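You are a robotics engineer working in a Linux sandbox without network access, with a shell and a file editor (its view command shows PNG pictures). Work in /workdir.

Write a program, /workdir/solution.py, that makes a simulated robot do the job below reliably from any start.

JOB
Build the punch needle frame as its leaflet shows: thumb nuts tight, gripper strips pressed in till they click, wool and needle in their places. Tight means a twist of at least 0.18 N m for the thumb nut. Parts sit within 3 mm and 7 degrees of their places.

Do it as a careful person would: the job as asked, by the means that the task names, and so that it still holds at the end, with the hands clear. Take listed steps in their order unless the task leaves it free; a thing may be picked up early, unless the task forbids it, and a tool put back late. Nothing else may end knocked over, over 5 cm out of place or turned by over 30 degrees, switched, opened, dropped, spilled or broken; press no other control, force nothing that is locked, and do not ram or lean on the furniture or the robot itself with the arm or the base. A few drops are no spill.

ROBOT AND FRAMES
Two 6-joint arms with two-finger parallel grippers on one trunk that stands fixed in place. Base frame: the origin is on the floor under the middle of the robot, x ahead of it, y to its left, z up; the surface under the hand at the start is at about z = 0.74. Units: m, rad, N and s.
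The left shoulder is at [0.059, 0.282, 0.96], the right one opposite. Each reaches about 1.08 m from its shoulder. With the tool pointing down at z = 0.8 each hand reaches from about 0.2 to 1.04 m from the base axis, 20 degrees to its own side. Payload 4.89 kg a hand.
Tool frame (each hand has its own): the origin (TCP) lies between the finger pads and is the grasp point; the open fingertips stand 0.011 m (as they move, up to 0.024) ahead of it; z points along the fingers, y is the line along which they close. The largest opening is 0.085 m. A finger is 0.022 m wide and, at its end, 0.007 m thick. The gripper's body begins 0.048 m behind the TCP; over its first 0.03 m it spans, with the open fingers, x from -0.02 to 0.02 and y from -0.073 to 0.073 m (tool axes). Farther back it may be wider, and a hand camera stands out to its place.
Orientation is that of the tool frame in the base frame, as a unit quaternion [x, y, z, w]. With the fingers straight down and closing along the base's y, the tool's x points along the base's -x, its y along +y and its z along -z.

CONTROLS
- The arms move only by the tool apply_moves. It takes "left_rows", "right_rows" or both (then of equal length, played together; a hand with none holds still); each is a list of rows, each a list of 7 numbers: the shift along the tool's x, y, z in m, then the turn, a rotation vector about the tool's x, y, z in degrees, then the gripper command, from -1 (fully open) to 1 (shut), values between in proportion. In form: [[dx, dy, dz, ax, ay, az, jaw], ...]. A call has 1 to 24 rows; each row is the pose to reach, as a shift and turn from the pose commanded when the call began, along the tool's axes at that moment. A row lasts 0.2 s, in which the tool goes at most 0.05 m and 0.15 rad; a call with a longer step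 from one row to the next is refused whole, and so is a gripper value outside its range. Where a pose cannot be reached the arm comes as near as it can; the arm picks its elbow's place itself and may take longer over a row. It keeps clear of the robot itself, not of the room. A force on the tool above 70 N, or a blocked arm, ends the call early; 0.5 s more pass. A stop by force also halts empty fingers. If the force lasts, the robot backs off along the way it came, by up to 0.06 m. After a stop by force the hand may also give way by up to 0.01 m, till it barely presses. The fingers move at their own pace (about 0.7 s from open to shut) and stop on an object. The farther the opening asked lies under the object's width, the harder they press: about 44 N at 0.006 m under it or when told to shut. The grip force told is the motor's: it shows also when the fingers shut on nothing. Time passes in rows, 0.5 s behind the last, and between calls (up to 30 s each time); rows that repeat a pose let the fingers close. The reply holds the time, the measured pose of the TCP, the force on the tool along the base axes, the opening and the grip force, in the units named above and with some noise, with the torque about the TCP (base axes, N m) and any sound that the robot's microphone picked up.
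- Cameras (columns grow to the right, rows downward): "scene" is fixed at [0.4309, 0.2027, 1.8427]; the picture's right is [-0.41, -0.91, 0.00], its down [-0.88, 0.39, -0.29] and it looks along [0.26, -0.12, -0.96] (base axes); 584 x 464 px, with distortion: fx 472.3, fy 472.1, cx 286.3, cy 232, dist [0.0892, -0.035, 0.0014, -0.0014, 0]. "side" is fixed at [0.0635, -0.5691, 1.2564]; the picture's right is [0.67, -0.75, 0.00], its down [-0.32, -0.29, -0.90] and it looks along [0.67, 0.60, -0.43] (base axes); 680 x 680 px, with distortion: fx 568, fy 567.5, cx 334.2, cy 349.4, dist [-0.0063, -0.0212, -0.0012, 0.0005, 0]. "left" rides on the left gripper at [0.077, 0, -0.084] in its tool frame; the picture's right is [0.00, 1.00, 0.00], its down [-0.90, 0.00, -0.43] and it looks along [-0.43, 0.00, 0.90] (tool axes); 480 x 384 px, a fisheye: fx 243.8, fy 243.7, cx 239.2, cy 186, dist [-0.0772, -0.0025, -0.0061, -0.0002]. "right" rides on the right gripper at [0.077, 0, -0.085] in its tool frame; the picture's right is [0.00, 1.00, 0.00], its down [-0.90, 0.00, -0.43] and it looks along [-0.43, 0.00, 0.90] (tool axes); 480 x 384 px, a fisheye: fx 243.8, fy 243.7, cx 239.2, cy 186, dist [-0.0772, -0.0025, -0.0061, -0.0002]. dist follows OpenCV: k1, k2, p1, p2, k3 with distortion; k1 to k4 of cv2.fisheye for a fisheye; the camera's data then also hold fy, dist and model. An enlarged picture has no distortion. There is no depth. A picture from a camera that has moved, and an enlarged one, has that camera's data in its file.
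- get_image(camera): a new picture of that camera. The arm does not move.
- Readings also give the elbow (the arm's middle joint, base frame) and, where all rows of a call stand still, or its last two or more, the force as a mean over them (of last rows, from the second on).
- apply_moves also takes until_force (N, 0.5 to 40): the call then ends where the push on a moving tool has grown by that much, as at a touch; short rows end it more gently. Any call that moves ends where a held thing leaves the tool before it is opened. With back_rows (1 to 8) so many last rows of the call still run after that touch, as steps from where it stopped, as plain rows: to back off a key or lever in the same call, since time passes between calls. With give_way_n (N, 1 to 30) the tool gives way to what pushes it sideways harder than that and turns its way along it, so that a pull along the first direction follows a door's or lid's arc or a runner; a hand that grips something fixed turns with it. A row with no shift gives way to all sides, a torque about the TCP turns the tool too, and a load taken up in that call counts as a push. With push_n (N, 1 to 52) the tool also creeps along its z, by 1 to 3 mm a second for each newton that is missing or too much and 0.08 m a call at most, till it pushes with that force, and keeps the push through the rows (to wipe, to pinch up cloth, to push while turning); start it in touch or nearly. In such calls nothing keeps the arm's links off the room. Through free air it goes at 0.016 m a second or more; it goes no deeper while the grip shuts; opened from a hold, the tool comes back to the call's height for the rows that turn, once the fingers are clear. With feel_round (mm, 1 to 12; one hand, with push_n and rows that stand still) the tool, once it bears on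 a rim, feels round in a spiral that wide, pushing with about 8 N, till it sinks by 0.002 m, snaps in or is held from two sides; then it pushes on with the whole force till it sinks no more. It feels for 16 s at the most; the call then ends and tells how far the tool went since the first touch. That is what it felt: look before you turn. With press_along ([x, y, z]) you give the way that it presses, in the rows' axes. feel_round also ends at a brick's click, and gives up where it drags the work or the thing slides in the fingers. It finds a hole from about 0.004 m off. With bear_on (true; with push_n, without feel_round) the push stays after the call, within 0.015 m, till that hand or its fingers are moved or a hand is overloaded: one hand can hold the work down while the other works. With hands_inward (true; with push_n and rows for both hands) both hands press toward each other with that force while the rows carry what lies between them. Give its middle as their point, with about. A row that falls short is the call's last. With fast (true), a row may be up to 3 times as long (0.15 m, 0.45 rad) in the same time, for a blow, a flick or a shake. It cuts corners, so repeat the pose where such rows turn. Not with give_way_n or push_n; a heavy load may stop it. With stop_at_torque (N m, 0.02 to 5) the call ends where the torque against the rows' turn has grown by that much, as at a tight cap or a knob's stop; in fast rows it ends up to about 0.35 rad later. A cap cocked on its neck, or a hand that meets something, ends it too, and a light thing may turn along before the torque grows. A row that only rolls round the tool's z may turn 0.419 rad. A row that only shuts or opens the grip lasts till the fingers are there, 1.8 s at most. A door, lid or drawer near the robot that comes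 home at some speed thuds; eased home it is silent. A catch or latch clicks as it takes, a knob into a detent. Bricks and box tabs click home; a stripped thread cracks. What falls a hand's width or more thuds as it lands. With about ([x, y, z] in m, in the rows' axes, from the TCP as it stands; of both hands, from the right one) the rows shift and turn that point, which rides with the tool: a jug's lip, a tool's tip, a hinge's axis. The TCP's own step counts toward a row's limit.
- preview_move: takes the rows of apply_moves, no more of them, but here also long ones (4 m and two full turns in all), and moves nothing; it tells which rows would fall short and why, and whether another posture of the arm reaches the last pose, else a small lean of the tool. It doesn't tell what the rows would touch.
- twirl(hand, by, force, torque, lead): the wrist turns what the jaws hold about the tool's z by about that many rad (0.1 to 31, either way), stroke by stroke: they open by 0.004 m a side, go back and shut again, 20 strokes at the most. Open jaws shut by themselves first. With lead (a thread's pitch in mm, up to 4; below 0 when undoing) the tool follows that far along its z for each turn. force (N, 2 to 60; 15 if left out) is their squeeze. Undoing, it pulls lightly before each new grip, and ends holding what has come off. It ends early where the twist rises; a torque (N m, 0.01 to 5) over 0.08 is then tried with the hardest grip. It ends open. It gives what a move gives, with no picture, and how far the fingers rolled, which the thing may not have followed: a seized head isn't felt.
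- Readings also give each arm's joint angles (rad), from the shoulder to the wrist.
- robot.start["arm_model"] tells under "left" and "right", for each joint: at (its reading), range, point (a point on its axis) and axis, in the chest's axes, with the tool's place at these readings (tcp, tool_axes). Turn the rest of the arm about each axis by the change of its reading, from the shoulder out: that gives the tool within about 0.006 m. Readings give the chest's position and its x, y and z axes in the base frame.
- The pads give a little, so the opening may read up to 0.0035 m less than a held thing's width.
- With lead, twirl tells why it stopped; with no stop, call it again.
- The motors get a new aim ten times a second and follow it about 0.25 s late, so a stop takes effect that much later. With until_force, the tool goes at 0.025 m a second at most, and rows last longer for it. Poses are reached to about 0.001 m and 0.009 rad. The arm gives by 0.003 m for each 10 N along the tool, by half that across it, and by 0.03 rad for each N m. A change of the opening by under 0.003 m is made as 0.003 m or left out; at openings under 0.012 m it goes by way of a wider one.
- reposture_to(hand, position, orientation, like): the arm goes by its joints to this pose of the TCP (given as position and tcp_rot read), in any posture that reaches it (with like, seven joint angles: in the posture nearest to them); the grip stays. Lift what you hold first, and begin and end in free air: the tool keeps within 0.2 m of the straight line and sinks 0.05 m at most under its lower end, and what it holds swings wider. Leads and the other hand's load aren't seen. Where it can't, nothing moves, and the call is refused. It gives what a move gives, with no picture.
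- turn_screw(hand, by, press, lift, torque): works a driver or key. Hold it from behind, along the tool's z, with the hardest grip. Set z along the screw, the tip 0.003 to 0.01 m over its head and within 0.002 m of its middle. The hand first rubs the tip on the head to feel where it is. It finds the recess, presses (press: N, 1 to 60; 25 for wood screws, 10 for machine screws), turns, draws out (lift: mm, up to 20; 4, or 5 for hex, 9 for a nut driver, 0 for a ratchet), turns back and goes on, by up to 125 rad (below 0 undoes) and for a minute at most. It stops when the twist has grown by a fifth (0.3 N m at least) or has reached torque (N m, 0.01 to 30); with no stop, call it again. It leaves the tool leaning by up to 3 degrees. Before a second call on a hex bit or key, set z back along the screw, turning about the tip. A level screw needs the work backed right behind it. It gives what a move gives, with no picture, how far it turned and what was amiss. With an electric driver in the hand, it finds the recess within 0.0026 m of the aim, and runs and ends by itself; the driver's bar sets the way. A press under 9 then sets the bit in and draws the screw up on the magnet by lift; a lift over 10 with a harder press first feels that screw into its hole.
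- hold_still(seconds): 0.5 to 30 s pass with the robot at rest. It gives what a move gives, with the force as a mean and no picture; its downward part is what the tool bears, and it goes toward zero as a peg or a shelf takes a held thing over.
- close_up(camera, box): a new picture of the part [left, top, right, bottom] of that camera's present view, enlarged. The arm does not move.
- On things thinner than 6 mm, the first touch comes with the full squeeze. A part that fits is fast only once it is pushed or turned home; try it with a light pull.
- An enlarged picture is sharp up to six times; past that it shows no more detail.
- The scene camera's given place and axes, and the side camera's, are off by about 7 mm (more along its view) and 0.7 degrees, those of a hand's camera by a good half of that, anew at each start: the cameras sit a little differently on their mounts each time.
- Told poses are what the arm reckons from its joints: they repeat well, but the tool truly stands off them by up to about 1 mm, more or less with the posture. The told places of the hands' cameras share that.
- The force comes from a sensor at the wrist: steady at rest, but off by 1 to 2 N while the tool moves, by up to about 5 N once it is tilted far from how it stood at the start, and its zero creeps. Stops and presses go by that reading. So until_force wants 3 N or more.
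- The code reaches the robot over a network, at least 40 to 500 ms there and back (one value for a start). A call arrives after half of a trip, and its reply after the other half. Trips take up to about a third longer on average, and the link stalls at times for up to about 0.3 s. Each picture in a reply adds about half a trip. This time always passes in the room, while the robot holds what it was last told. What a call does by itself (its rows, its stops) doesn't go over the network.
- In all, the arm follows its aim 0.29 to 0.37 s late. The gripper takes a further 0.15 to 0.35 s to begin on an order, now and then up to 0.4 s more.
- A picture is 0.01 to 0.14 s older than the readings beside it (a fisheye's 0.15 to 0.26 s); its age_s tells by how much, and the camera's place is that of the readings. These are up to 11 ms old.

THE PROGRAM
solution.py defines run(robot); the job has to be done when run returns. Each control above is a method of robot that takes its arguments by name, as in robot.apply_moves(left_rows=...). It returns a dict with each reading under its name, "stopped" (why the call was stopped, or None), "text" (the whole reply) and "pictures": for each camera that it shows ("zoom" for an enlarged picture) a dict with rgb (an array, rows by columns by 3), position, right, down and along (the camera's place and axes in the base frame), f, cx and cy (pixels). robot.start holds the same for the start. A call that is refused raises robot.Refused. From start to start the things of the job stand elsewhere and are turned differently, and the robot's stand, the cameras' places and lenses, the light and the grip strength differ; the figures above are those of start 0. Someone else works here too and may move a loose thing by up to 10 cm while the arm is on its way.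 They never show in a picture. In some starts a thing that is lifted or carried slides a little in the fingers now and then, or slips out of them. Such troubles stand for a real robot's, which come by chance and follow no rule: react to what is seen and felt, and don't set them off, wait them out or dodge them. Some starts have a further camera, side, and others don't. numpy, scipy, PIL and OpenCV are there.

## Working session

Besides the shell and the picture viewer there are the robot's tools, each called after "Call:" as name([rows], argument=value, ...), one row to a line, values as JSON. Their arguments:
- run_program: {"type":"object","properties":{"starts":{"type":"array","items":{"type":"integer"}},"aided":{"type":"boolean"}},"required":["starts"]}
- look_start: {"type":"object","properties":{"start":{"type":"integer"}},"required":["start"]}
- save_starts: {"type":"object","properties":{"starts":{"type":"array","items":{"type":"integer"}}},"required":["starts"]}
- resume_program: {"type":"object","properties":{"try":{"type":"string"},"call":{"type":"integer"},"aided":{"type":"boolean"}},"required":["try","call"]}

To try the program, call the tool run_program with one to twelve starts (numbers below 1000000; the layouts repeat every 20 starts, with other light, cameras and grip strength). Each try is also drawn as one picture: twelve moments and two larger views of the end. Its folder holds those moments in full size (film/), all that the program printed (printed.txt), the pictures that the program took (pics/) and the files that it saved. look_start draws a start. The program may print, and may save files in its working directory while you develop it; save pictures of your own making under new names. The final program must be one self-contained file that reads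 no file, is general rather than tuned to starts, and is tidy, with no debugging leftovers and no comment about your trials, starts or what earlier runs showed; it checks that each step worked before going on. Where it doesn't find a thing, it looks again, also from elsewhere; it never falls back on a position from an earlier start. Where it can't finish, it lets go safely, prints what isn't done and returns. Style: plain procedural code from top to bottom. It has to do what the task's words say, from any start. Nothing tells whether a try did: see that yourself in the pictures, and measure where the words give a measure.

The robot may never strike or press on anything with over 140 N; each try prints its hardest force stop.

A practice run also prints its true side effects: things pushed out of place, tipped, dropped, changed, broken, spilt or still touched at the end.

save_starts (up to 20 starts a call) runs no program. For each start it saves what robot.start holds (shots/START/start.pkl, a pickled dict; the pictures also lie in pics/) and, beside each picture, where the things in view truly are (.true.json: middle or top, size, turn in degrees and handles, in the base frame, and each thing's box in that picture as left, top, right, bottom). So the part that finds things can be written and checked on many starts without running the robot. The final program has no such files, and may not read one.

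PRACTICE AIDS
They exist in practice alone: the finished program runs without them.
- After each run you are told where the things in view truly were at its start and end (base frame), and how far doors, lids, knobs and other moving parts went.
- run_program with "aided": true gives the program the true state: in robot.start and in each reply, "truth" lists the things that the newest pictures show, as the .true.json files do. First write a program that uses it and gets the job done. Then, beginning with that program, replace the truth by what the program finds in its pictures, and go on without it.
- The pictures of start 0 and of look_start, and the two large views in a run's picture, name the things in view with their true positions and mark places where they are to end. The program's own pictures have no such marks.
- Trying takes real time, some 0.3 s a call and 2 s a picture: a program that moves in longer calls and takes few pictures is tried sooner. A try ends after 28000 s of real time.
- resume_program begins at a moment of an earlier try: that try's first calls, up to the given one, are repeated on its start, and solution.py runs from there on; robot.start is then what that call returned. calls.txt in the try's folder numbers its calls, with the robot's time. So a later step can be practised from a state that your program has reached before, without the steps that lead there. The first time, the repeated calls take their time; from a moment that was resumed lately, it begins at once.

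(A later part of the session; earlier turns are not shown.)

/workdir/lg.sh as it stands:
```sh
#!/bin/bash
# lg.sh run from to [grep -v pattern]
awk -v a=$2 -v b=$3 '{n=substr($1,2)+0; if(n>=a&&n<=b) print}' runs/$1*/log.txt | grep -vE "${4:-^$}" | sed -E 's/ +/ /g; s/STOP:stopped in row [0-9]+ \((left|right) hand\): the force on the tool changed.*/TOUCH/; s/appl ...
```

Call:
run_program(starts=[40,41,42,43])

```text
start 40: the program ran to its end; ended at 538 s after 265 calls; force stops 0; side effects: none; picture: runs/019_start40/film.png
truly, at the start (base frame, m): frame base middle [0.799, 0.06, 0.763], turned -88.0 degrees; frame leg middle [0.61, -0.349, 0.813], turned -90.0 degrees; frame leg middle [0.682, -0.349, 0.813], turned -90.0 degrees; frame leg middle [0.754, -0.348, 0.813], turned -90.0 degrees; frame leg middle [0.826, -0.348, 0.813], turned -90.0 degrees; long rail middle [0.754, 0.491, 0.756], turned -11.0 degrees; long rail middle [0.743, 0.434, 0.756], turned -11.0 degrees; short rail middle [0.721, 0.389, 0.756], turned 166.0 degrees; short rail middle [0.721, 0.321, 0.756], turned -11.0 degrees; wool spindle middle [0.818, -0.248, 0.791], turned -90.0 degrees; rug wool cake middle [0.609, -0.042, 0.767], turned -59.0 degrees; rug needle middle [0.818, -0.293, 0.809], turned -90.0 degrees; thumb nut middle [0.623, 0.197, 0.754], turned -94.0 degrees; thumb nut middle [0.561, 0.1, 0.748], turned 41.0 degrees; thumb nut middle [0.638, 0.106, 0.754], turned 159.0 degrees; thumb nut middle [0.612, 0.024, 0.754], turned -94.0 degrees
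truly, at the end (base frame, m): frame base middle [0.799, 0.06, 0.763], turned -88.0 degrees; frame leg middle [0.717, -0.026, 0.809], turned -88.0 degrees; frame leg middle [0.682, -0.349, 0.813], turned -90.0 degrees; frame leg middle [0.887, -0.019, 0.809], turned -88.0 degrees; frame leg middle [0.877, 0.211, 0.809], turned 2.0 degrees; long rail middle [0.754, 0.491, 0.756], turned -11.0 degrees; long rail middle [0.743, 0.434, 0.756], turned -11.0 degrees; short rail middle [0.721, 0.389, 0.756], turned 166.0 degrees; short rail middle [0.721, 0.321, 0.756], turned -11.0 degrees; wool spindle middle [0.864, -0.072, 0.787], turned -148.0 degrees; rug wool cake middle [0.609, -0.042, 0.767], turned -59.0 degrees; rug needle middle [0.817, -0.293, 0.809], turned -90.0 degrees; thumb nut middle [0.623, 0.197, 0.754], turned -94.0 degrees; thumb nut middle [0.561, 0.1, 0.748], turned 41.0 degrees; thumb nut middle [0.638, 0.106, 0.754], turned 159.0 degrees; thumb nut middle [0.612, 0.024, 0.754], turned -94.0 degrees
[149] Setback: the fingers met something on their way to the leg.
[166] Setback: the fingers met something on their way to the leg.
[182] Setback: the fingers met something on their way to the leg.
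[225] Setback: the fingers met something on their way to the leg.
[242] Setback: the fingers met something on their way to the leg.
[259] Setback: the fingers met something on their way to the leg.
[264] LEFT ['leg']
[264] DONE 4 469s

start 41: the program ran to its end; ended at 3363 s after 1578 calls; force stops 0; side effects: none; picture: runs/019_start41/film.png
truly, at the start (base frame, m): frame base middle [0.757, 0.162, 0.763], turned -91.0 degrees; frame leg middle [0.595, -0.271, 0.813], turned -83.0 degrees; frame leg middle [0.667, -0.262, 0.813], turned -83.0 degrees; frame leg middle [0.738, -0.253, 0.813], turned -83.0 degrees; frame leg middle [0.81, -0.245, 0.813], turned -83.0 degrees; long rail middle [0.721, 0.601, 0.756], turned -10.0 degrees; long rail middle [0.711, 0.544, 0.756], turned -10.0 degrees; short rail middle [0.701, 0.487, 0.756], turned -10.0 degrees; short rail middle [0.691, 0.43, 0.756], turned -10.0 degrees; wool spindle middle [0.79, -0.146, 0.791], turned -83.0 degrees; rug wool cake middle [0.543, 0.056, 0.767], turned -98.0 degrees; rug needle middle [0.795, -0.191, 0.809], turned -83.0 degrees; thumb nut middle [0.565, 0.325, 0.754], turned 10.0 degrees; thumb nut middle [0.564, 0.262, 0.754], turned -10.0 degrees; thumb nut middle [0.587, 0.21, 0.754], turned 118.0 degrees; thumb nut middle [0.555, 0.136, 0.754], turned -98.0 degrees
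truly, at the end (base frame, m): frame base middle [0.755, 0.16, 0.763], turned -91.0 degrees; frame leg middle [0.674, 0.309, 0.809], turned -1.0 degrees; frame leg middle [0.844, 0.304, 0.809], turned -2.0 degrees; frame leg middle [0.837, 0.075, 0.809], turned 89.0 degrees; frame leg middle [0.668, 0.079, 0.809], turned -4.0 degrees; long rail middle [0.841, 0.189, 0.849], turned -91.0 degrees; long rail middle [0.67, 0.194, 0.849], turned -91.0 degrees; short rail middle [0.758, 0.306, 0.849], turned -1.0 degrees; short rail middle [0.753, 0.076, 0.849], turned -1.0 degrees; wool spindle middle [0.812, 0.024, 0.787], turned -119.0 degrees; rug wool cake middle [0.812, 0.024, 0.785], turned -160.0 degrees; rug needle middle [0.796, -0.191, 0.809], turned -83.0 degrees; thumb nut middle [0.674, 0.309, 0.867], turned 58.0 degrees; thumb nut middle [0.668, 0.079, 0.867], turned -66.0 degrees; thumb nut middle [0.844, 0.304, 0.867], turned 104.0 degrees; thumb nut middle [0.837, 0.075, 0.867], turned -84.0 degrees
[76] Setback: the leg is stuck.
[96] Setback: the left hand did not get through: stopped in row 14 (left hand): the held thing left the tool; the commanded pose is now the measured one.
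[133] Setback: the leg is not where it was seen.
[145] Setback: the leg has been moved.
[224] Setback: the leg does not show in the hand.
[255] Setback: the leg does not show in the hand.
[285] Setback: the leg does not show in the hand.
[404] Setback: the long rail is stuck.
[449] Setback: the fingers missed the long rail.
[457] Setback: the long rail is not where it was seen.
[1186] Setback: the needle is not where it was seen.
[1262] Setback: no needle was found.
[1341] Setback: no needle was found.
[1420] Setback: no needle was found.
[1495] Setback: no needle was found.
[1574] Setback: no needle was found.
[1577] LEFT ['needle']
[1577] DONE 18 4979s

start 42: the program ran to its end; ended at 2231 s after 871 calls; force stops 0; side effects: none; picture: runs/019_start42/film.png
truly, at the start (base frame, m): frame base middle [0.749, 0.208, 0.763], turned -93.0 degrees; frame leg middle [0.574, -0.195, 0.813], turned -90.0 degrees; frame leg middle [0.646, -0.195, 0.813], turned -90.0 degrees; frame leg middle [0.718, -0.195, 0.813], turned -90.0 degrees; frame leg middle [0.79, -0.195, 0.813], turned -90.0 degrees; long rail middle [0.708, 0.662, 0.756], turned -12.0 degrees; long rail middle [0.696, 0.605, 0.756], turned -12.0 degrees; short rail middle [0.684, 0.548, 0.756], turned -12.0 degrees; short rail middle [0.697, 0.484, 0.756], turned -15.0 degrees; wool spindle middle [0.782, -0.095, 0.791], turned -90.0 degrees; rug wool cake middle [0.551, 0.092, 0.767], turned -87.0 degrees; rug needle middle [0.782, -0.14, 0.809], turned -90.0 degrees; thumb nut middle [0.548, 0.345, 0.754], turned 141.0 degrees; thumb nut middle [0.539, 0.288, 0.754], turned -87.0 degrees; thumb nut middle [0.534, 0.245, 0.754], turned -166.0 degrees; thumb nut middle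 [0.546, 0.172, 0.754], turned -87.0 degrees
truly, at the end (base frame, m): frame base middle [0.749, 0.208, 0.763], turned -94.0 degrees; frame leg middle [0.673, 0.36, 0.809], turned -95.0 degrees; frame leg middle [0.829, 0.12, 0.809], turned -95.0 degrees; frame leg middle [0.659, 0.131, 0.809], turned -94.0 degrees; frame leg middle [0.843, 0.35, 0.809], turned -95.0 degrees; long rail middle [0.666, 0.246, 0.849], turned -94.0 degrees; long rail middle [0.836, 0.235, 0.849], turned -94.0 degrees; short rail middle [0.759, 0.355, 0.849], turned -4.0 degrees; short rail middle [0.743, 0.126, 0.849], turned -4.0 degrees; wool spindle middle [0.8, 0.069, 0.787], turned -34.0 degrees; rug wool cake middle [0.801, 0.069, 0.785], turned -151.0 degrees; rug needle middle [0.681, 0.077, 0.809], turned -4.0 degrees; thumb nut middle [0.843, 0.35, 0.867], turned 118.0 degrees; thumb nut middle [0.673, 0.36, 0.867], turned -139.0 degrees; thumb nut middle [0.659, 0.131, 0.867], turned 175.0 degrees; thumb nut middle [0.829, 0.12, 0.867], turned -107.0 degrees
[101] Setback: the fingers met something on their way to the leg.
[870] DONE 19 3357s

start 43: the program ran to its end; ended at 2144 s after 976 calls; force stops 0; side effects: none; picture: runs/019_start43/film.png
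truly, at the start (base frame, m): frame base middle [0.664, 0.203, 0.763], turned -90.0 degrees; frame leg middle [0.495, -0.211, 0.813], turned -87.0 degrees; frame leg middle [0.567, -0.208, 0.813], turned -87.0 degrees; frame leg middle [0.638, -0.205, 0.813], turned -87.0 degrees; frame leg middle [0.71, -0.202, 0.813], turned -87.0 degrees; long rail middle [0.623, 0.611, 0.756], turned 1.0 degrees; long rail middle [0.624, 0.553, 0.756], turned 1.0 degrees; short rail middle [0.625, 0.495, 0.756], turned 1.0 degrees; short rail middle [0.657, 0.441, 0.756], turned 0.0 degrees; wool spindle middle [0.698, -0.102, 0.791], turned -87.0 degrees; rug wool cake middle [0.466, 0.085, 0.767], turned -92.0 degrees; rug needle middle [0.7, -0.147, 0.809], turned -87.0 degrees; thumb nut middle [0.472, 0.34, 0.754], turned -92.0 degrees; thumb nut middle [0.471, 0.282, 0.754], turned -92.0 degrees; thumb nut middle [0.489, 0.234, 0.754], turned -135.0 degrees; thumb nut middle [0.484, 0.155, 0.754], turned 98.0 degrees
truly, at the end (base frame, m): frame base middle [0.664, 0.203, 0.763], turned -90.0 degrees; frame leg middle [0.579, 0.12, 0.809], turned -92.0 degrees; frame leg middle [0.579, 0.35, 0.809], turned -91.0 degrees; frame leg middle [0.749, 0.12, 0.809], turned -92.0 degrees; frame leg middle [0.749, 0.35, 0.809], turned -2.0 degrees; long rail middle [0.578, 0.236, 0.849], turned -90.0 degrees; long rail middle [0.749, 0.235, 0.849], turned -90.0 degrees; short rail middle [0.663, 0.351, 0.849], turned 0.0 degrees; short rail middle [0.663, 0.12, 0.849], turned 0.0 degrees; wool spindle middle [0.724, 0.068, 0.787], turned -59.0 degrees; rug wool cake middle [0.724, 0.069, 0.785], turned -151.0 degrees; rug needle middle [0.604, 0.068, 0.809], turned -90.0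 degrees; thumb nut middle [0.749, 0.35, 0.867], turned -111.0 degrees; thumb nut middle [0.579, 0.12, 0.867], turned -164.0 degrees; thumb nut middle [0.579, 0.35, 0.867], turned -83.0 degrees; thumb nut middle [0.749, 0.12, 0.867], turned 81.0 degrees
[266] Setback: the short rail is stuck.
[478] Setback: the nut is stuck.
[646] Setback: the nut is not where it was seen.
[975] DONE 19 3342s
```

```bash
cd /workdir; ls runs | tail -5; W=170 ./lg.sh 019_start40 133 185 'trim' | head -50
```

```text
018_start27
019_start40
019_start41
019_start42
019_start43
[138] fit check_base base 0.96 d [-0.3 0. 0.6] [0 0 0] at [799.1 61.4 764.3] 
[138] fit confirm leg 0.76 d [ 0.2 -0.1 -0.2] [ 0 0 -5] at [887.5 -18.4 746.1] 
[138] confirm 0.76 0.3 0.2 0.3
[138] CHECKPOINT 3 273s
[138] == 3 leg
[142] fit examine leg 0.74 d [ 1.2 1.2 -0.6] [ 0 0 12] at [ 682.3 -347.6 749.6] 
[142] fit examine leg 0.75 d [0. 0.1 0. ] [ 2 -1 4] at [ 682.4 -347.4 749.7] 
[142] plan leg right cost 0.07 lean 0 open 38 grasp [-0. 0. 70.7] 1s
[145] fit take_hold leg 0.84 d [ 0.1 0.1 -0.2] [ 0 0 -8] at [ 682.5 -347.5 749.4] 
[149] . right {'until_force': 5.0} p [ 682.9 -346.9 827.8] F [-1.1, -0.8, 1.3] M [0.12, -0.13, 0.02] w 38.0 g 0 TOUCH
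[149] ! the fingers met something on their way to the leg
[149] Setback: the fingers met something on their way to the leg.
[150] . hold_still right {'seconds': 0.5} p [ 682.9 -346.9 827.8] F [-0.9, -1.1, 0.6] M [0.16, -0.12, 0.02] w 38.0 g 0 
[151] . right {'until_force': 8} p [ 682.3 -347. 909.7] F [-0.7, -0.3, 0.5] M [0.02, -0.12, 0.0] w 38.0 g 0 
[154] fit check_base base 0.85 d [-1. -0.4 -0.5] [0 0 0] at [798.1 61.1 763.8] 
[154] == 3 leg
[159] fit examine leg 0.75 d [ 1.2 0.9 -0.5] [ 0 0 11] at [ 610.2 -347.8 749.7] 
[159] fit examine leg 0.80 d [-0. 0.1 -0.1] [ 3 -5 5] at [ 610.5 -347.6 749.6] 
[159] plan leg right cost 0.06 lean 0 open 38 grasp [-0. 0. 70.7] 1s
[162] fit take_hold leg 0.85 d [ 0.2 -0. -0.3] [ 0 0 -9] at [ 610.5 -347.8 749.4] 
[166] . right {'until_force': 5.0} p [ 610.8 -347.6 828. ] F [-0.2, -1.0, 2.6] M [0.1, 0.01, 0.03] w 38.0 g 0 TOUCH
[166] ! the fingers met something on their way to the leg
[166] Setback: the fingers met something on their way to the leg.
[167] . hold_still right {'seconds': 0.5} p [ 610.8 -347.6 828. ] F [-0.1, -0.7, 1.5] M [0.09, 0.01, 0.02] w 38.0 g 0 
[168] . right {'until_force': 8} p [ 609.9 -348.1 910.3] F [-1.1, 0.2, 0.0] M [-0.04, -0.14, 0.0] w 38.0 g 0 
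[171] fit check_base base 0.84 d [-0.1 -0.2 -0.3] [0 0 0] at [798. 60.9 763.5] 
[171] == 3 leg
[176] fit examine leg 0.81 d [-0.1 -0.2 0.1] [0 0 6] at [ 682.3 -347.8 749.5] 
[176] plan leg right cost 0.06 lean 0 open 38 grasp [-0. 0. 70.7] 1s
[179] fit take_hold leg 0.89 d [ 0.1 0.1 -0.2] [ 0 0 -8] at [ 682.4 -347.6 749.3] 
[182] . right {'until_force': 5.0} p [ 683.1 -347.6 827.9] F [-0.9, 0.1, 1.8] M [-0.01, -0.12, 0.02] w 38.0 g 0 TOUCH
[182] ! the fingers met something on their way to the leg
[182] Setback: the fingers met something on their way to the leg.
[183] . hold_still right {'seconds': 0.5} p [ 683.1 -347.6 827.9] F [-0.7, -0.2, 1.4] M [0.03, -0.1, 0.02] w 38.0 g 0 
[184] . right {'until_force': 8} p [ 682.6 -347.8 909.8] F [-0.9, -0.4, 0.9] M [0.09, -0.13, 0.0] w 38.0 g 0 
```

View /workdir/runs/019_start42/film.png

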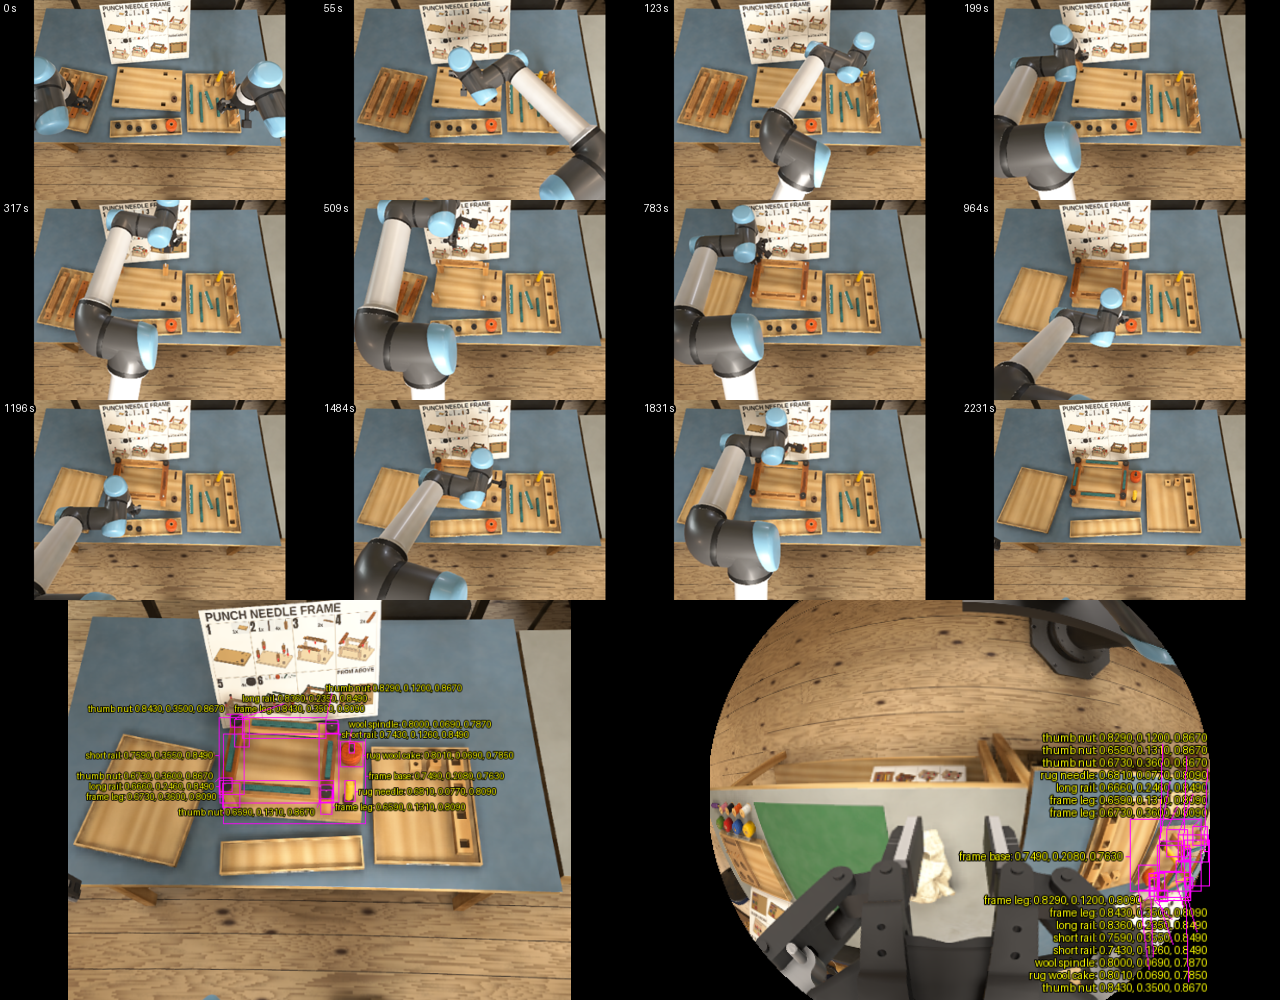

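```bash
cd /workdir; for r in 41:72:77 41:400:405 43:262:267 43:474:479; do IFS=: read s a b <<<$r; W=170 ./lg.sh 019_start$s $a $b 'trim|Setb'; echo; done; W=170 ./lg.sh 019_start41 84 300 'trim|Setb|check_base|hold_still|CHECK' | head -120
```

```text
[72] . left {'until_force': 5.0} p [ 809.3 -235.9 849. ] F [-0.8, -1.3, -0.7] M [0.11, -0.11, 0.09] w 38.0 g 0 
[73] closed w 26.0 g 29 [-0.8, -1.0, -0.5]
[74] . left {'until_force': 8} p [ 809.2 -235.8 878.9] F [0.0, -1.2, -0.8] M [0.08, -0.01, 0.01] w 18.8 g 0 STOP:stopped in row 7 (left hand): the held thing left the too
[76] ! the leg is stuck
[77] . hold_still right {'seconds': 0.5} p [ 381.4 -560.8 1099.7] F [-0.1, 0.6, -0.4] M [-0.08, 0.0, 0.01] w 21.6 g 0 

[400] . left {'until_force': 5.0} p [711.3 542.8 775.4] F [0.0, -0.6, 0.9] M [0.1, -0.01, 0.0] w 42.0 g 0 
[401] closed w 30.0 g 34 [-0.2, -0.7, 0.6]
[402] . left {'until_force': 8} p [710.8 542.6 797.7] F [-0.7, -0.2, 0.0] M [0.03, -0.11, -0.02] w 21.6 g 0 STOP:stopped in row 6 (left hand): the held thing left the too
[404] ! the long rail is stuck
[405] . hold_still right {'seconds': 0.5} p [ 379.2 -559.5 1100.1] F [1.1, 0.7, -0.5] M [-0.1, 0.16, 0.0] w 38.0 g 0 

[262] . left {'until_force': 5.0} p [625.5 494.6 776. ] F [-0.5, -0.2, 0.0] M [0.04, -0.09, 0.01] w 42.3 g 0 
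[263] closed w 29.9 g 20 [-0.6, -0.3, 0.1]
[264] . left {'until_force': 8} p [625.2 494.1 820. ] F [-0.8, -0.2, -0.5] M [0.02, -0.11, -0.02] w 22.8 g 0 STOP:stopped in row 10 (left hand): the held thing left the t
[266] ! the short rail is stuck
[267] . hold_still right {'seconds': 0.5} p [ 380.1 -560. 1100.8] F [-1.0, 0.1, 0.1] M [0.01, -0.12, -0.01] w 38.0 g 0 

[474] . left {'until_force': 5.0} p [472.1 281.2 774.8] F [-1.1, 1.2, 0.1] M [-0.18, -0.19, 0.02] w 39.6 g 0 
[475] closed w 28.1 g 27 [-1.0, 1.1, 0.1]
[476] . left {'until_force': 8} p [472. 281.1 824.8] F [-0.5, 1.0, -0.3] M [-0.13, -0.1, -0.02] w 19.1 g 0 STOP:stopped in row 11 (left hand): the held thing left the too
[478] ! the nut is stuck
[479] . hold_still right {'seconds': 0.5} p [ 380.1 -559.9 1100.8] F [-0.5, 0.2, 0.3] M [-0.02, -0.04, 0.0] w 38.0 g 0 

[84] fit examine leg 0.77 d [ 0.5 4.9 -0.6] [ 0 0 13] at [ 738.1 -252.8 749.5] 
[84] plan leg left cost 0.69 lean 15 open 38 grasp [ -5.6 0. 101. ] 1s
[89] fit take_hold leg 0.81 d [ 0.8 -2.3 -0.2] [ 0 0 -2] at [ 738.8 -255.1 749.3] 
[92] . left {'until_force': 5.0} p [ 738.1 -249.6 850.1] F [-0.7, -0.7, -0.3] M [0.07, -0.1, 0.04] w 37.6 g 0 
[93] closed w 26.0 g 30 [-1.0, -0.9, 0.2]
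[94] . left {'until_force': 8} p [ 738.3 -249.8 900.2] F [-0.3, -0.8, -1.0] M [0.1, -0.04, 0.0] w 26.0 g 30 
[95] fit check_grip leg 0.73 d [ 0.1 -0.1 -0.1] [ 1 1 -1] at [ 739.3 -255.6 799.3] 
[95] fit check_grip leg 0.81 d [-0.4 -0. -0.3] [ 2 17 -5] at [ 739. -254.9 799.7] 
[96] . left {} p [804.6 226.6 905.3] F [-0.5, 0.5, -0.2] M [-0.06, -0.1, -0.03] w 19.6 g 0 STOP:stopped in row 14 (left hand): the held thing left the tool; the commanded
[96] ! the left hand did not get through: stopped in row 14 (left hand): the held thing left the tool; the commanded pose is now the measured one
[99] == 1 leg
[104] fit examine leg 0.83 d [ 0.5 4.9 -0.3] [ 0 0 10] at [ 666.6 -261.6 749.8] 
[104] plan leg left cost 0.55 lean 15 open 38 grasp [ 2.5 0. 89.4] 1s
[109] fit take_hold leg 0.89 d [ 0.3 -1.9 0. ] [ 0 0 -9] at [ 666.9 -263.5 749.9] 
[113] . left {'until_force': 5.0} p [ 667.2 -261.1 839.1] F [-0.6, -0.7, 0.1] M [0.09, -0.08, 0.04] w 38.4 g 0 
[114] closed w 26.0 g 30 [-0.7, -0.6, 0.0]
[115] . left {'until_force': 8} p [ 667. -260.9 889. ] F [-0.3, -0.8, -0.7] M [0.1, -0.03, 0.0] w 26.0 g 29 
[116] fit check_grip leg 0.72 d [-0.2 0.1 -0.1] [ 0 0 -1] at [ 667.4 -263.7 799.8] 
[116] fit check_grip leg 0.83 d [-0.5 0.1 -0.3] [ 2 14 -4] at [ 667.3 -263.3 800.2] 
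[118] fit check_grip leg 0.84 d [ 0.3 -0.3 0. ] [ 1 0 -1] at [841. 305.6 782.2] 
[122] . left {'until_force': 5.0} p [841.1 305.6 834.6] F [-0.8, 0.3, 1.1] M [-0.02, -0.13, -0.02] w 26.0 g 29 TOUCH
[122] lower leg short -0.4
[128] fit confirm leg 0.81 d [-0.2 -0.1 0.3] [ 0 0 -3] at [843.9 305.1 746.7] 
[128] confirm 0.81 0.2 0.3 0.2
[128] == 2 leg
[133] fit examine leg 0.37 d [ 0.7 5.2 -1.2] [1 0 6] at [ 595.3 -270. 749. ] 
[133] fit examine leg 0.38 d [ 0.7 5.3 -1.5] [ 5 -2 8] at [ 595.4 -269.7 748.7] 
[133] ! the leg is not where it was seen
[137] == 2 leg
[142] fit examine leg 0.28 d [-1.7 2.2 -0.4] [ 0 0 -14] at [ 808.9 -244.6 779.7] 
[142] fit examine leg 0.51 d [ -2.2 0.8 -17.8] [-77 15 -19] at [ 807.4 -250.9 762.6] 
[142] plan leg right cost 0.52 lean 14 open 38 grasp [ 5.6 0. 101. ] 1s
[145] fit take_hold leg 0.32 d [-5.7 1.3 -0.2] [ 0 0 -19] at [ 801.5 -249.5 762.4] 
[145] ! the leg has been moved
[149] == 2 leg
[153] fit examine leg 0.07 d [ 2.7 -3.1 -0.4] [ 0 0 15] at [842.7 72.7 746.1] 
[153] fit examine leg 0.21 d [-4.3 4.1 1.8] [ -38 -152 4] at [845.3 77.4 749. ] 
[153] ! the leg is not where it was seen
[159] fit examine leg 0.77 d [ 0.2 -0.1 -0.4] [0 0 0] at [787.4 150.1 776.5] 
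[159] plan leg left cost 1.68 lean 30 open 38 grasp [-18.8 0. 90.8] 5s
[162] fit take_hold leg 0.73 d [-0.7 0.6 -0. ] [0 0 5] at [786.9 150.9 776.5] 
[166] . left {'until_force': 5.0} p [718.9 211.2 795.4] F [-1.2, -0.8, -0.1] M [0.09, -0.16, 0.1] w 38.0 g 0 
[167] closed w 26.0 g 30 [-1.1, -0.7, -0.2]
[168] . left {'until_force': 8} p [719.1 211.2 845.7] F [-1.5, -0.6, -1.7] M [0.02, -0.25, 0.09] w 26.0 g 30 
[169] fit check_grip leg 0.72 d [-0.6 -0. 0. ] [0 1 1] at [787.1 150.2 826.9] 
[169] fit check_grip leg 0.71 d [-0.6 -0.1 0.7] [ 0 -2 -1] at [787.7 149.6 826.7] 
[172] fit check_grip leg 0.75 d [ 0.6 -0.6 0.1] [0 1 0] at [842. 74.9 785. ] 
[172] fit check_grip leg 0.81 d [-2.3 0.2 3.5] [ 0 -19 -4] at [841.6 74.2 781.3] 
[176] . left {'until_force': 5.0} p [840. 94.5 837.6] F [-0.3, -2.7, -0.1] M [-0.06, -0.09, 0.1] w 26.0 g 30 TOUCH
[176] lower leg short 0.4
[182] fit confirm leg 0.81 d [-0.4 -0.1 -0. ] [0 0 4] at [839.7 75.6 746.1] 
[182] confirm 0.81 0.5 0.0 0.2
[182] == 3 leg
[186] fit examine leg 0.10 d [ 2.8 -2.6 0.1] [0 0 1] at [676.4 305.6 746.1] 
[186] fit examine leg 0.09 d [ 3.4 -4. 1.1] [38 19 2] at [675.8 306.6 747.2] 
[186] ! the leg is not where it was seen
[204] fit examine leg 0.09 d [-3.8 -1.9 -0.2] [ 0 0 -12] at [422.4 810.9 752.8] 
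[204] fit examine leg 0.11 d [-3.4 -2.3 -0.9] [-42 -13 -28] at [421.8 810.7 754.7] 
[204] ! the leg is not where it was seen
[211] fit examine leg 0.48 d [-2.4 2.4 -0.3] [0 0 6] at [ 808.9 -244.3 745.8] 
[211] fit examine leg 0.76 d [0.1 0.3 5.2] [ 4 -1 5] at [ 809.1 -243.7 751. ] 
[211] plan leg right cost 0.71 lean 15 open 38 grasp [ 4.1 0. 70.2] 1s
[214] fit take_hold leg 0.89 d [ 0. -0.1 -0.2] [ 0 0 -3] at [ 809. -244.1 750.7] 
[218] . right {'until_force': 5.0} p [ 809. -240.3 821.1] F [1.1, 1.0, -0.6] M [-0.17, 0.14, -0.03] w 37.6 g 0 
[219] closed w 26.0 g 25 [1.3, 1.1, -0.7]
[220] . right {'until_force': 8} p [ 808.5 -240.4 871.3] F [0.8, 1.2, -1.6] M [-0.2, 0.12, -0.04] w 26.0 g 26 
[221] fit check_grip leg 0.66 d [ 0. -0. 0.] [0 0 0] at [ 809.1 -244.4 801.1] 
[221] fit check_grip leg 0.75 d [-1.1 0.1 1.1] [ 1 3 -3] at [ 809.2 -245.6 800.3] 
[224] fit check_grip leg 0.27 d [1.1 0.1 0.1] [0 0 0] at [672.3 306.4 783.6] 
[224] fit check_grip leg 0.30 d [1.5 0.1 0.2] [ 0 -6 1] at [672.2 306.4 783.4] 
[224] fit check_grip leg 0.31 d [ 1.9 0.1 -0.2] [ 0 -11 1] at [672.2 306.3 783.7] 
[224] ! the leg does not show in the hand
[226] . right {'until_force': 8} p [672.9 302.7 910. ] F [0.2, 1.0, -1.2] M [-0.12, 0.03, 0.01] w 26.0 g 26 
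[236] . right {'until_force': 5.0} p [ 809. -238.8 823.5] F [0.7, 1.1, 0.5] M [-0.14, 0.15, -0.02] w 26.0 g 26 TOUCH
[236] lower leg short 1.6
[238] == 3 leg
[242] fit examine leg 0.81 d [-0.5 0.4 -0.8] [-1 -1 2] at [ 809.1 -243.8 751.7] 
[242] plan leg right cost 0.70 lean 15 open 38 grasp [ 2.5 0. 64.4] 1s
[245] fit take_hold leg 0.89 d [ 0.1 0.6 -0.3] [ 0 0 -1] at [ 809.3 -243.2 751.4] 
[249] . right {'until_force': 5.0} p [ 809.7 -240.8 816.3] F [1.2, 1.1, -0.5] M [-0.18, 0.16, -0.03] w 38.0 g 0 
[250] closed w 26.0 g 30 [1.2, 1.2, -0.5]
[251] . right {'until_force': 8} p [ 809.4 -240.9 865.6] F [1.0, 1.3, -1.7] M [-0.24, 0.14, -0.04] w 26.0 g 30 
[252] fit check_grip leg 0.55 d [ 0.5 -0. 0.1] [0 0 0] at [ 809.7 -243. 801. ] 
[252] fit check_grip leg 0.58 d [-0.7 0.1 1. ] [ 1 3 -3] at [ 809.7 -243.8 800.3] 
[255] fit check_grip leg 0.13 d [ 0.4 -0. 0. ] [0 0 0] at [673.4 307.7 783.9] 
[255] fit check_grip leg 0.25 d [ 0.6 -0.1 3.4] [ 0 -24 -1] at [673.5 309.9 780.6] 
[255] fit check_grip leg 0.23 d [-0. -0.1 3.1] [0 1 0] at [673.4 308.8 781. ] 
[255] ! the leg does not show in the hand
[257] . right {'until_force': 8} p [673.1 305.6 910.1] F [0.5, 1.3, -1.0] M [-0.17, 0.07, 0.02] w 26.0 g 30 
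[266] . right {'until_force': 5.0} p [ 809.6 -242. 818.4] F [1.0, 1.7, 0.2] M [-0.23, 0.16, -0.04] w 26.0 g 29 TOUCH
[266] lower leg short 2.2
[268] == 3 leg
[272] fit examine leg 0.83 d [-0.2 -1.1 -1.6] [-1 0 6] at [ 809.7 -245.1 752.2] 
[272] plan leg right cost 0.70 lean 15 open 38 grasp [ 2.5 0. 64.4] 1s
[275] fit take_hold leg 0.88 d [ 0.1 0.9 -0.4] [0 0 2] at [ 809.8 -244.3 751.9] 
[279] . right {'until_force': 5.0} p [ 810.1 -241.8 816. ] F [0.8, 1.2, -0.6] M [-0.19, 0.12, -0.03] w 38.0 g 0 
[280] closed w 26.0 g 29 [1.1, 1.5, -0.4]
[281] . right {'until_force': 8} p [ 809.6 -242. 865.7] F [0.8, 1.3, -1.3] M [-0.22, 0.12, -0.04] w 26.0 g 29 
[282] fit check_grip leg 0.49 d [-0.1 -0.1 -0. ] [0 0 0] at [ 809.6 -244.5 801.4] 
[282] fit check_grip leg 0.66 d [ 0.2 -0. 0.7] [ 0 -5 -1] at [ 809.6 -244.8 800.6] 
[285] fit check_grip leg 0.14 d [ 0.4 -0. 0. ] [0 0 0] at [674.5 307. 784.7] 
[285] fit check_grip leg 0.24 d [1.8 0. 1.4] [ -1 -25 2] at [674.4 307.6 783.1] 
[285] fit check_grip leg 0.25 d [-1. -0. 4.7] [-1 8 3] at [674.4 309. 780.6] 
[285] ! the leg does not show in the hand
[287] . right {'until_force': 8} p [674.7 304.8 909.5] F [0.3, 1.0, -1.0] M [-0.13, 0.04, 0.02] w 26.0 g 26 
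[297] . right {'until_force': 5.0} p [ 810. -242.6 837. ] F [1.3, 1.3, -0.7] M [-0.22, 0.15, -0.03] w 26.0 g 26 TOUCH
[297] lower leg short 19.7
[298] . right {'push_n': 10, 'feel_round': 3} p [ 810.6 -241. 819.4] F [1.0, 1.4, -0.4] M [-0.22, 0.14, -0.02] w 26.0 g 25 STOP:stopped in row 5 (right hand): it sank and
[299] . right {'until_force': 5.0} p [ 810.5 -241. 819.4] F [1.3, 1.2, 0.0] M [-0.19, 0.16, -0.03] w 26.0 g 26 TOUCH
[300] fit check_grip leg 0.11 d [ 0.1 -0. 0. ] [0 0 0] at [ 810.4 -243.2 754.3] 
[300] fit check_grip leg 0.28 d [ 4.2 -0.3 1.1] [ 0 -85 0] at [ 810.4 -244.8 752.4] 
[300] fit check_grip leg 0.39 d [ 0.2 -0.1 3.9] [0 0 0] at [ 810.5 -244. 750.5] 
[300] felt round -1.6
```

```bash
cd /workdir; W=170 ./lg.sh 019_start41 1180 1200 'trim|Setb|check_base|hold_still' | head; grep CHECKP runs/019_start42/log.txt | tr '\n' ' '; python3 dev/show.py 019_start41 133 252 255 285 1184 1186
```

```text
[1181] fit confirm wool 0.88 d [-0.1 0.5 -0.1] [0 0 0] at [811.9 22.8 764.2] 
[1181] confirm 0.88 0.6 0.1 0.1
[1181] CHECKPOINT 18 4129s
[1181] == 18 needle
[1186] fit examine needle 0.30 d [0.9 4.4 0.2] [ 0 1 19] at [ 795.1 -190.9 750.4] 
[1186] fit examine needle 0.32 d [0.6 4.4 0.3] [ 1 7 51] at [ 794.5 -190.8 750.4] 
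[1186] ! the needle is not where it was seen
[1190] == 18 needle
[1195] fit examine needle 0.02 d [ 3.2 0.2 -0. ] [0 0 1] at [695.2 24.9 749.5] 
[1195] fit examine needle 0.02 d [ 2.4 -0.5 -0.3] [-19 -33 0] at [696.4 23.1 749.3] 
[30] CHECKPOINT 0 76s [59] CHECKPOINT 1 142s [89] CHECKPOINT 2 205s [133] CHECKPOINT 3 282s [164] CHECKPOINT 4 357s [190] CHECKPOINT 5 401s [217] CHECKPOINT 6 465s [242] CHECKPOINT 7 513s [272] CHECKPOINT 8 607s [302] CHECKPOINT 9 680s [381] CHECKPOINT 10 1163s [463] CHECKPOINT 11 1590s [542] CHECKPOINT 12 2053s [642] CHECKPOINT 13 2731s [693] CHECKPOINT 14 2885s [728] CHECKPOINT 15 2996s [778] CHECKPOINT 16 3132s [816] CHECKPOINT 17 3249s [844] CHECKPOINT 18 3301s [870] CHECKPOINT 99 3357s 
```

View /tmp/s.png

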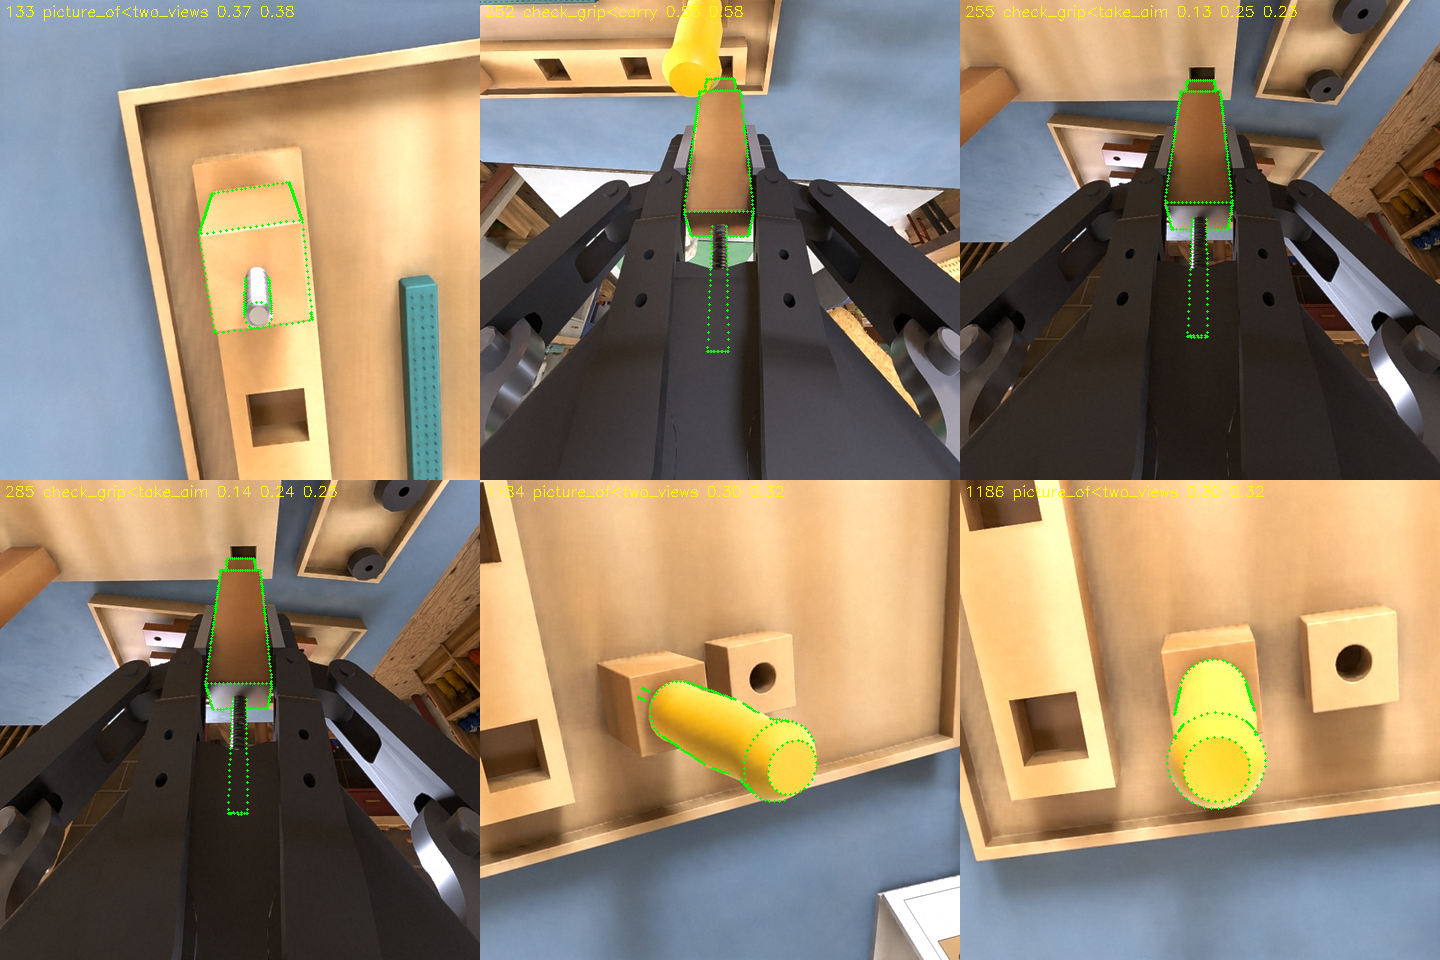

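```bash
cd /workdir; W=150 ./lg.sh 019_start42 302 381 'trim|check_base' | cut -c1-150 | head -60; sed -n 328,372p runs/019_start42/calls.txt | awk '{printf "%s:%s ",$1,$2}'
```

```text
[302] fit confirm short rail 0.94 d [-0.1 1.2 0.3] [ 0 0 -3] at [758. 355.1 839. ] 
[302] confirm 0.94 1.2 0.3 0.2
[302] CHECKPOINT 9 680s
[302] == 9 nut
[306] fit examine nut 0.20 d [2.5 4.1 1.1] [ 0 0 20] at [550.1 344.9 741.1] 
[306] fit examine nut 0.83 d [1.5 4. 5.9] [ 4 -2 0] at [549.2 344.9 745.9] 
[306] plan nut left cost 0.00 lean 0 open 39 grasp [-0. 0. 26.6] 1s
[309] fit take_hold nut 0.95 d [ 0.1 -0.2 -0.1] [0 0 0] at [549.2 344.7 745.8] 
[313] . left {'until_force': 5.0} p [549.5 344.5 772.8] F [-0.1, 0.1, 0.4] M [-0.01, 0.01, 0.0] w 39.2 g 0 
[314] closed w 27.7 g 38 [-0.1, 0.1, 0.4]
[315] . left {'until_force': 8} p [549. 344.6 822.8] F [-0.6, 0.2, -0.3] M [-0.01, -0.05, -0.02] w 27.7 g 38 
[316] fit check_grip nut 0.94 d [ 0.3 -0. 0. ] [0 0 0] at [548.7 344.6 796.1] 
[318] fit check_grip nut 0.94 d [ 0.2 -0.1 0. ] [0 0 0] at [842.5 349.4 893. ] 
[320] fit take_aim leg 0.01 d [-0. -0.1 -0. ] [0 0 0] at [844. 349.1 746.1] 
[324] . left {'until_force': 5.0} p [844.5 349.6 898.3] F [-0.9, -0.1, -0.6] M [0.03, -0.12, -0.01] w 27.7 g 38 TOUCH
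[324] lower nut short 7.2
[325] . left {'push_n': 10, 'feel_round': 3} p [841.7 349.2 890.8] F [1.8, 1.1, 9.2] M [0.13, -0.32, -0.02] w 27.4 g 37 the left tool went since the f
[327] . left {'until_force': 5.0} p [841.4 349.1 891.1] F [1.6, 0.9, 1.0] M [0.09, -0.31, -0.04] w 27.4 g 37 TOUCH
[327] felt round -0.1
[329] . left {'stop_at_torque': 0.14} p [842.1 348.5 890.8] F [2.2, 0.8, -0.7] M [-0.04, -0.31, 0.02] w 27.4 g 34 
[332] . left {'stop_at_torque': 0.14} p [841.6 348.7 890.7] F [1.5, 0.5, 0.2] M [0.04, -0.39, 0.02] w 27.4 g 34 
[335] . left {'stop_at_torque': 0.14} p [841.5 348.4 889.8] F [2.2, 1.0, 0.4] M [0.0, -0.41, 0.02] w 27.4 g 34 
[338] . left {'stop_at_torque': 0.14} p [841.1 348.6 889.4] F [1.3, 0.9, -0.1] M [-0.01, -0.38, 0.01] w 27.4 g 34 
[341] . left {'stop_at_torque': 0.14} p [841.8 348.4 889. ] F [1.6, 0.9, -0.5] M [-0.02, -0.34, 0.03] w 27.4 g 34 
[344] . left {'stop_at_torque': 0.14} p [841.7 348.5 888.4] F [2.0, 0.4, -0.5] M [-0.01, -0.33, 0.03] w 27.4 g 34 
[347] . left {'stop_at_torque': 0.14} p [842.1 348.7 887.9] F [0.9, 0.8, -0.1] M [0.1, -0.21, 0.02] w 27.4 g 34 
[350] . left {'stop_at_torque': 0.14} p [841.7 348.1 887.6] F [0.5, 1.2, 0.2] M [-0.02, -0.19, 0.01] w 27.4 g 34 
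[353] . left {'stop_at_torque': 0.14} p [841.5 348.2 887.2] F [2.3, 0.6, 0.0] M [-0.02, -0.28, 0.0] w 27.4 g 34 
[356] . left {'stop_at_torque': 0.14} p [841.5 348.5 886.4] F [1.1, 0.2, 0.1] M [0.06, -0.23, 0.01] w 27.4 g 34 
[359] . left {'stop_at_torque': 0.14} p [841.6 348.5 886.1] F [0.7, 0.2, 0.3] M [0.08, -0.24, 0.03] w 27.4 g 34 
[362] . left {'stop_at_torque': 0.14} p [842.7 349.8 885.7] F [-0.9, 1.1, -0.2] M [0.02, -0.08, -0.14] w 27.4 g 34 STOP:stopped in row 23 (left hand):
[381] fit confirm nut 0.79 d [-0.3 0.8 0.2] [0 0 0] at [843.2 350.1 859.2] 
[381] confirm 0.79 0.9 0.2 0.0
[381] CHECKPOINT 10 1163s
[381] == 10 nut
328:742.7 329:748.7 330:754.5 331:756.6 332:762.6 333:768.5 334:770.5 335:776.8 336:782.6 337:784.6 338:790.7 339:796.5 340:798.6 341:804.8 342:810.6 343:812.6 344:818.6 345:824.5 346:826.5 347:832.6 348:838.5 349:840.5 350:846.5 351:852.2 352:854.2 353:860.5 354:866.3 355:868.4 356:874.4 357:880.2 358:882.3 359:888.5 360:894.4 361:896.4 362:903.3 363:909.2 364:910.4 365:912.4 366:913.9 367:915.3 368:916.7 369:918.2 370:919.6 371:921.1 372:922.5 
```

```bash
cd /workdir; for s in 40 41 42 43; do echo "== $s"; grep -hE "lower .* short|felt round|confirm [0-9]|plan " runs/019_start$s/log.txt | sed -E 's/ +/ /g; s/grasp.*//; s/cost //; s/ open [0-9]+//' | awk '{$1=""; if($2=="plan"){printf "\n%s",$0} else if($2=="lower"){printf " L%s",$NF} else if($2=="felt"){printf " f%s",$NF} else {printf " C%s/%s/%s",$3,$4,$5}}'; echo; done
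```

```text
== 40

 plan spindle right 0.12 lean 0 L0.7 C0.9/0.3/0.5
 plan leg right relay 0.80 lean 0 L-0.1
 plan leg left 0.00 lean 0 L-0.5 C0.7/0.5/0.3
 plan leg right 0.53 lean 15 L0.3 C0.76/0.3/0.2
 plan leg right 0.07 lean 0
 plan leg right 0.06 lean 0
 plan leg right 0.06 lean 0
 plan leg right 0.01 lean 0 L-0.9 C0.8/0.4/0.2
 plan leg right 0.06 lean 0
 plan leg right 0.06 lean 0
 plan leg right 0.06 lean 0
== 41

 plan spindle right 0.12 lean 0 L18.1 f-0.7 C0.87/1.0/0.3
 plan leg left 1.24 lean 30
 plan leg left 0.69 lean 15
 plan leg left 0.55 lean 15 L-0.4 C0.81/0.2/0.3
 plan leg right 0.52 lean 14
 plan leg left 1.68 lean 30 L0.4 C0.81/0.5/0.0
 plan leg right 0.71 lean 15 L1.6
 plan leg right 0.70 lean 15 L2.2
 plan leg right 0.70 lean 15 L19.7 f-1.6
 plan leg right 0.10 lean 0 L-0.6 C0.66/0.7/0.1
 plan leg left 0.02 lean 0 L-0.2 C0.75/0.2/0.1
 plan long rail left 0.10 lean 0
 plan long rail left 0.10 lean 0 L0.1 C0.86/1.2/0.2
 plan long rail left 0.10 lean 0
 plan long rail left 0.10 lean 0 L-0.7 C0.74/0.2/0.0
 plan short rail left 0.01 lean 0 L11.3 f1.4 C0.84/1.1/0.8
 plan short rail left 0.01 lean 0 L9.8 f-0.3 C0.83/1.1/0.3
 plan nut left 0.91 lean 15 L6.4 f6.3 L6.6 f-1.1 C0.84/1.7/0.0
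 plan nut left 0.03 lean 0 L6.5 f6.3 L6.4 f-0.4 C0.83/0.5/0.1
 plan nut left 1.15 lean 15 L6.3 f-0.3 C0.83/1.0/0.5
 plan nut left 0.00 lean 0 L0.5 C0.77/0.2/0.4
 plan long strip left 0.51 lean 2 L3.4 f1.3 C0.82/1.2/0.0
 plan long strip right 0.29 lean 0 L6.9 C0.56/0.8/0.0
 plan short strip left 0.34 lean 4 L5.6 f1.0 C0.77/0.7/1.0
 plan short strip right 0.31 lean 3 L-0.1 C0.92/0.4/0.1
 plan wool left 0.07 lean 0 L0.4 C0.88/0.6/0.1
== 42

 plan spindle left 0.09 lean 0 L-1.2 C0.92/0.6/0.5
 plan leg left 0.94 lean 15 L1.0 C0.76/0.2/0.3
 plan leg left 0.12 lean 0
 plan leg left 0.02 lean 0 L-0.5 C0.78/0.3/0.1
 plan leg left 0.02 lean 0 L15.7 f0.0 C0.73/0.3/0.3
 plan leg right 0.02 lean 0 L-1.4 C0.76/0.9/0.7
 plan long rail left 0.12 lean 0 L-0.5 C0.78/0.2/0.2
 plan long rail left 0.12 lean 0 L0.3 C0.8/1.1/0.1
 plan short rail left 0.07 lean 0 L6.6 f1.9 C0.91/2.0/0.3
 plan short rail left 0.02 lean 0 L10.0 f0.5 C0.94/1.2/0.3
 plan nut left 0.00 lean 0 L7.2 f-0.1 C0.79/0.9/0.2
 plan nut left 0.00 lean 0 L-0.3 C0.84/0.6/0.1
 plan nut left 0.01 lean 0 L0.1 C0.85/0.7/0.3
 plan nut left 0.00 lean 0 L3.9 f-0.1 C0.82/0.5/0.2
 plan long strip right pass 2.25 lean 6 L4.2 f-0.2 C0.64/0.5/0.3
 plan long strip left 0.37 lean 0 L4.4 f0.0 C0.63/1.4/0.4
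 plan short strip right pass 1.69 lean 0 L0.3 C0.92/1.2/0.7
 plan short strip left 0.27 lean 0 L3.5 C0.92/1.1/0.3
 plan wool left 0.08 lean 0 L0.8 C0.81/0.5/0.3
 plan needle right 0.04 lean 0 L-0.5 C0.76/0.6/0.1
== 43

 plan spindle left 0.09 lean 0 L-0.9 C0.91/0.6/0.5
 plan leg left 0.16 lean 0 L-0.7 C0.76/0.5/0.5
 plan leg right 0.01 lean 0 L-1.2 C0.77/0.4/0.6
 plan leg left 0.02 lean 0 L-1.7 C0.68/0.6/0.4
 plan leg right 0.02 lean 0 L-0.4 C0.74/0.6/0.2
 plan long rail left 0.10 lean 0 L-0.3 C0.83/0.6/0.1
 plan long rail left 0.10 lean 0 L-0.6 C0.83/0.9/0.0
 plan short rail left 0.01 lean 0 L-0.2 C0.77/1.1/0.0
 plan short rail left 0.01 lean 0
 plan short rail left 0.05 lean 2 L16.0 f0.2 C0.82/1.5/0.1
 plan nut left 0.03 lean 0 L0.5 C0.8/0.6/0.2
 plan nut left 0.03 lean 0 L0.4 C0.74/1.5/0.1
 plan nut left 0.03 lean 0
 plan nut right 1.55 lean 30 L1.0 C0.71/0.7/0.1
 plan nut right 0.03 lean 0 L-0.8 C0.76/1.3/0.0
 plan long strip left 0.36 lean 0 L1.9 C0.7/1.9/0.2
 plan long strip right 0.29 lean 0 L4.2 f0.7 C0.96/1.3/0.2
 plan short strip right pass 2.00 lean 3 L5.2 f0.9 C0.74/1.6/0.0
 plan short strip right 0.28 lean 0 L-0.0 C0.77/1.2/0.3
 plan wool left 0.07 lean 0 L-0.4 C0.88/0.7/0.4
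 plan needle left 0.01 lean 0 L-0.8 C0.85/0.9/0.6
```

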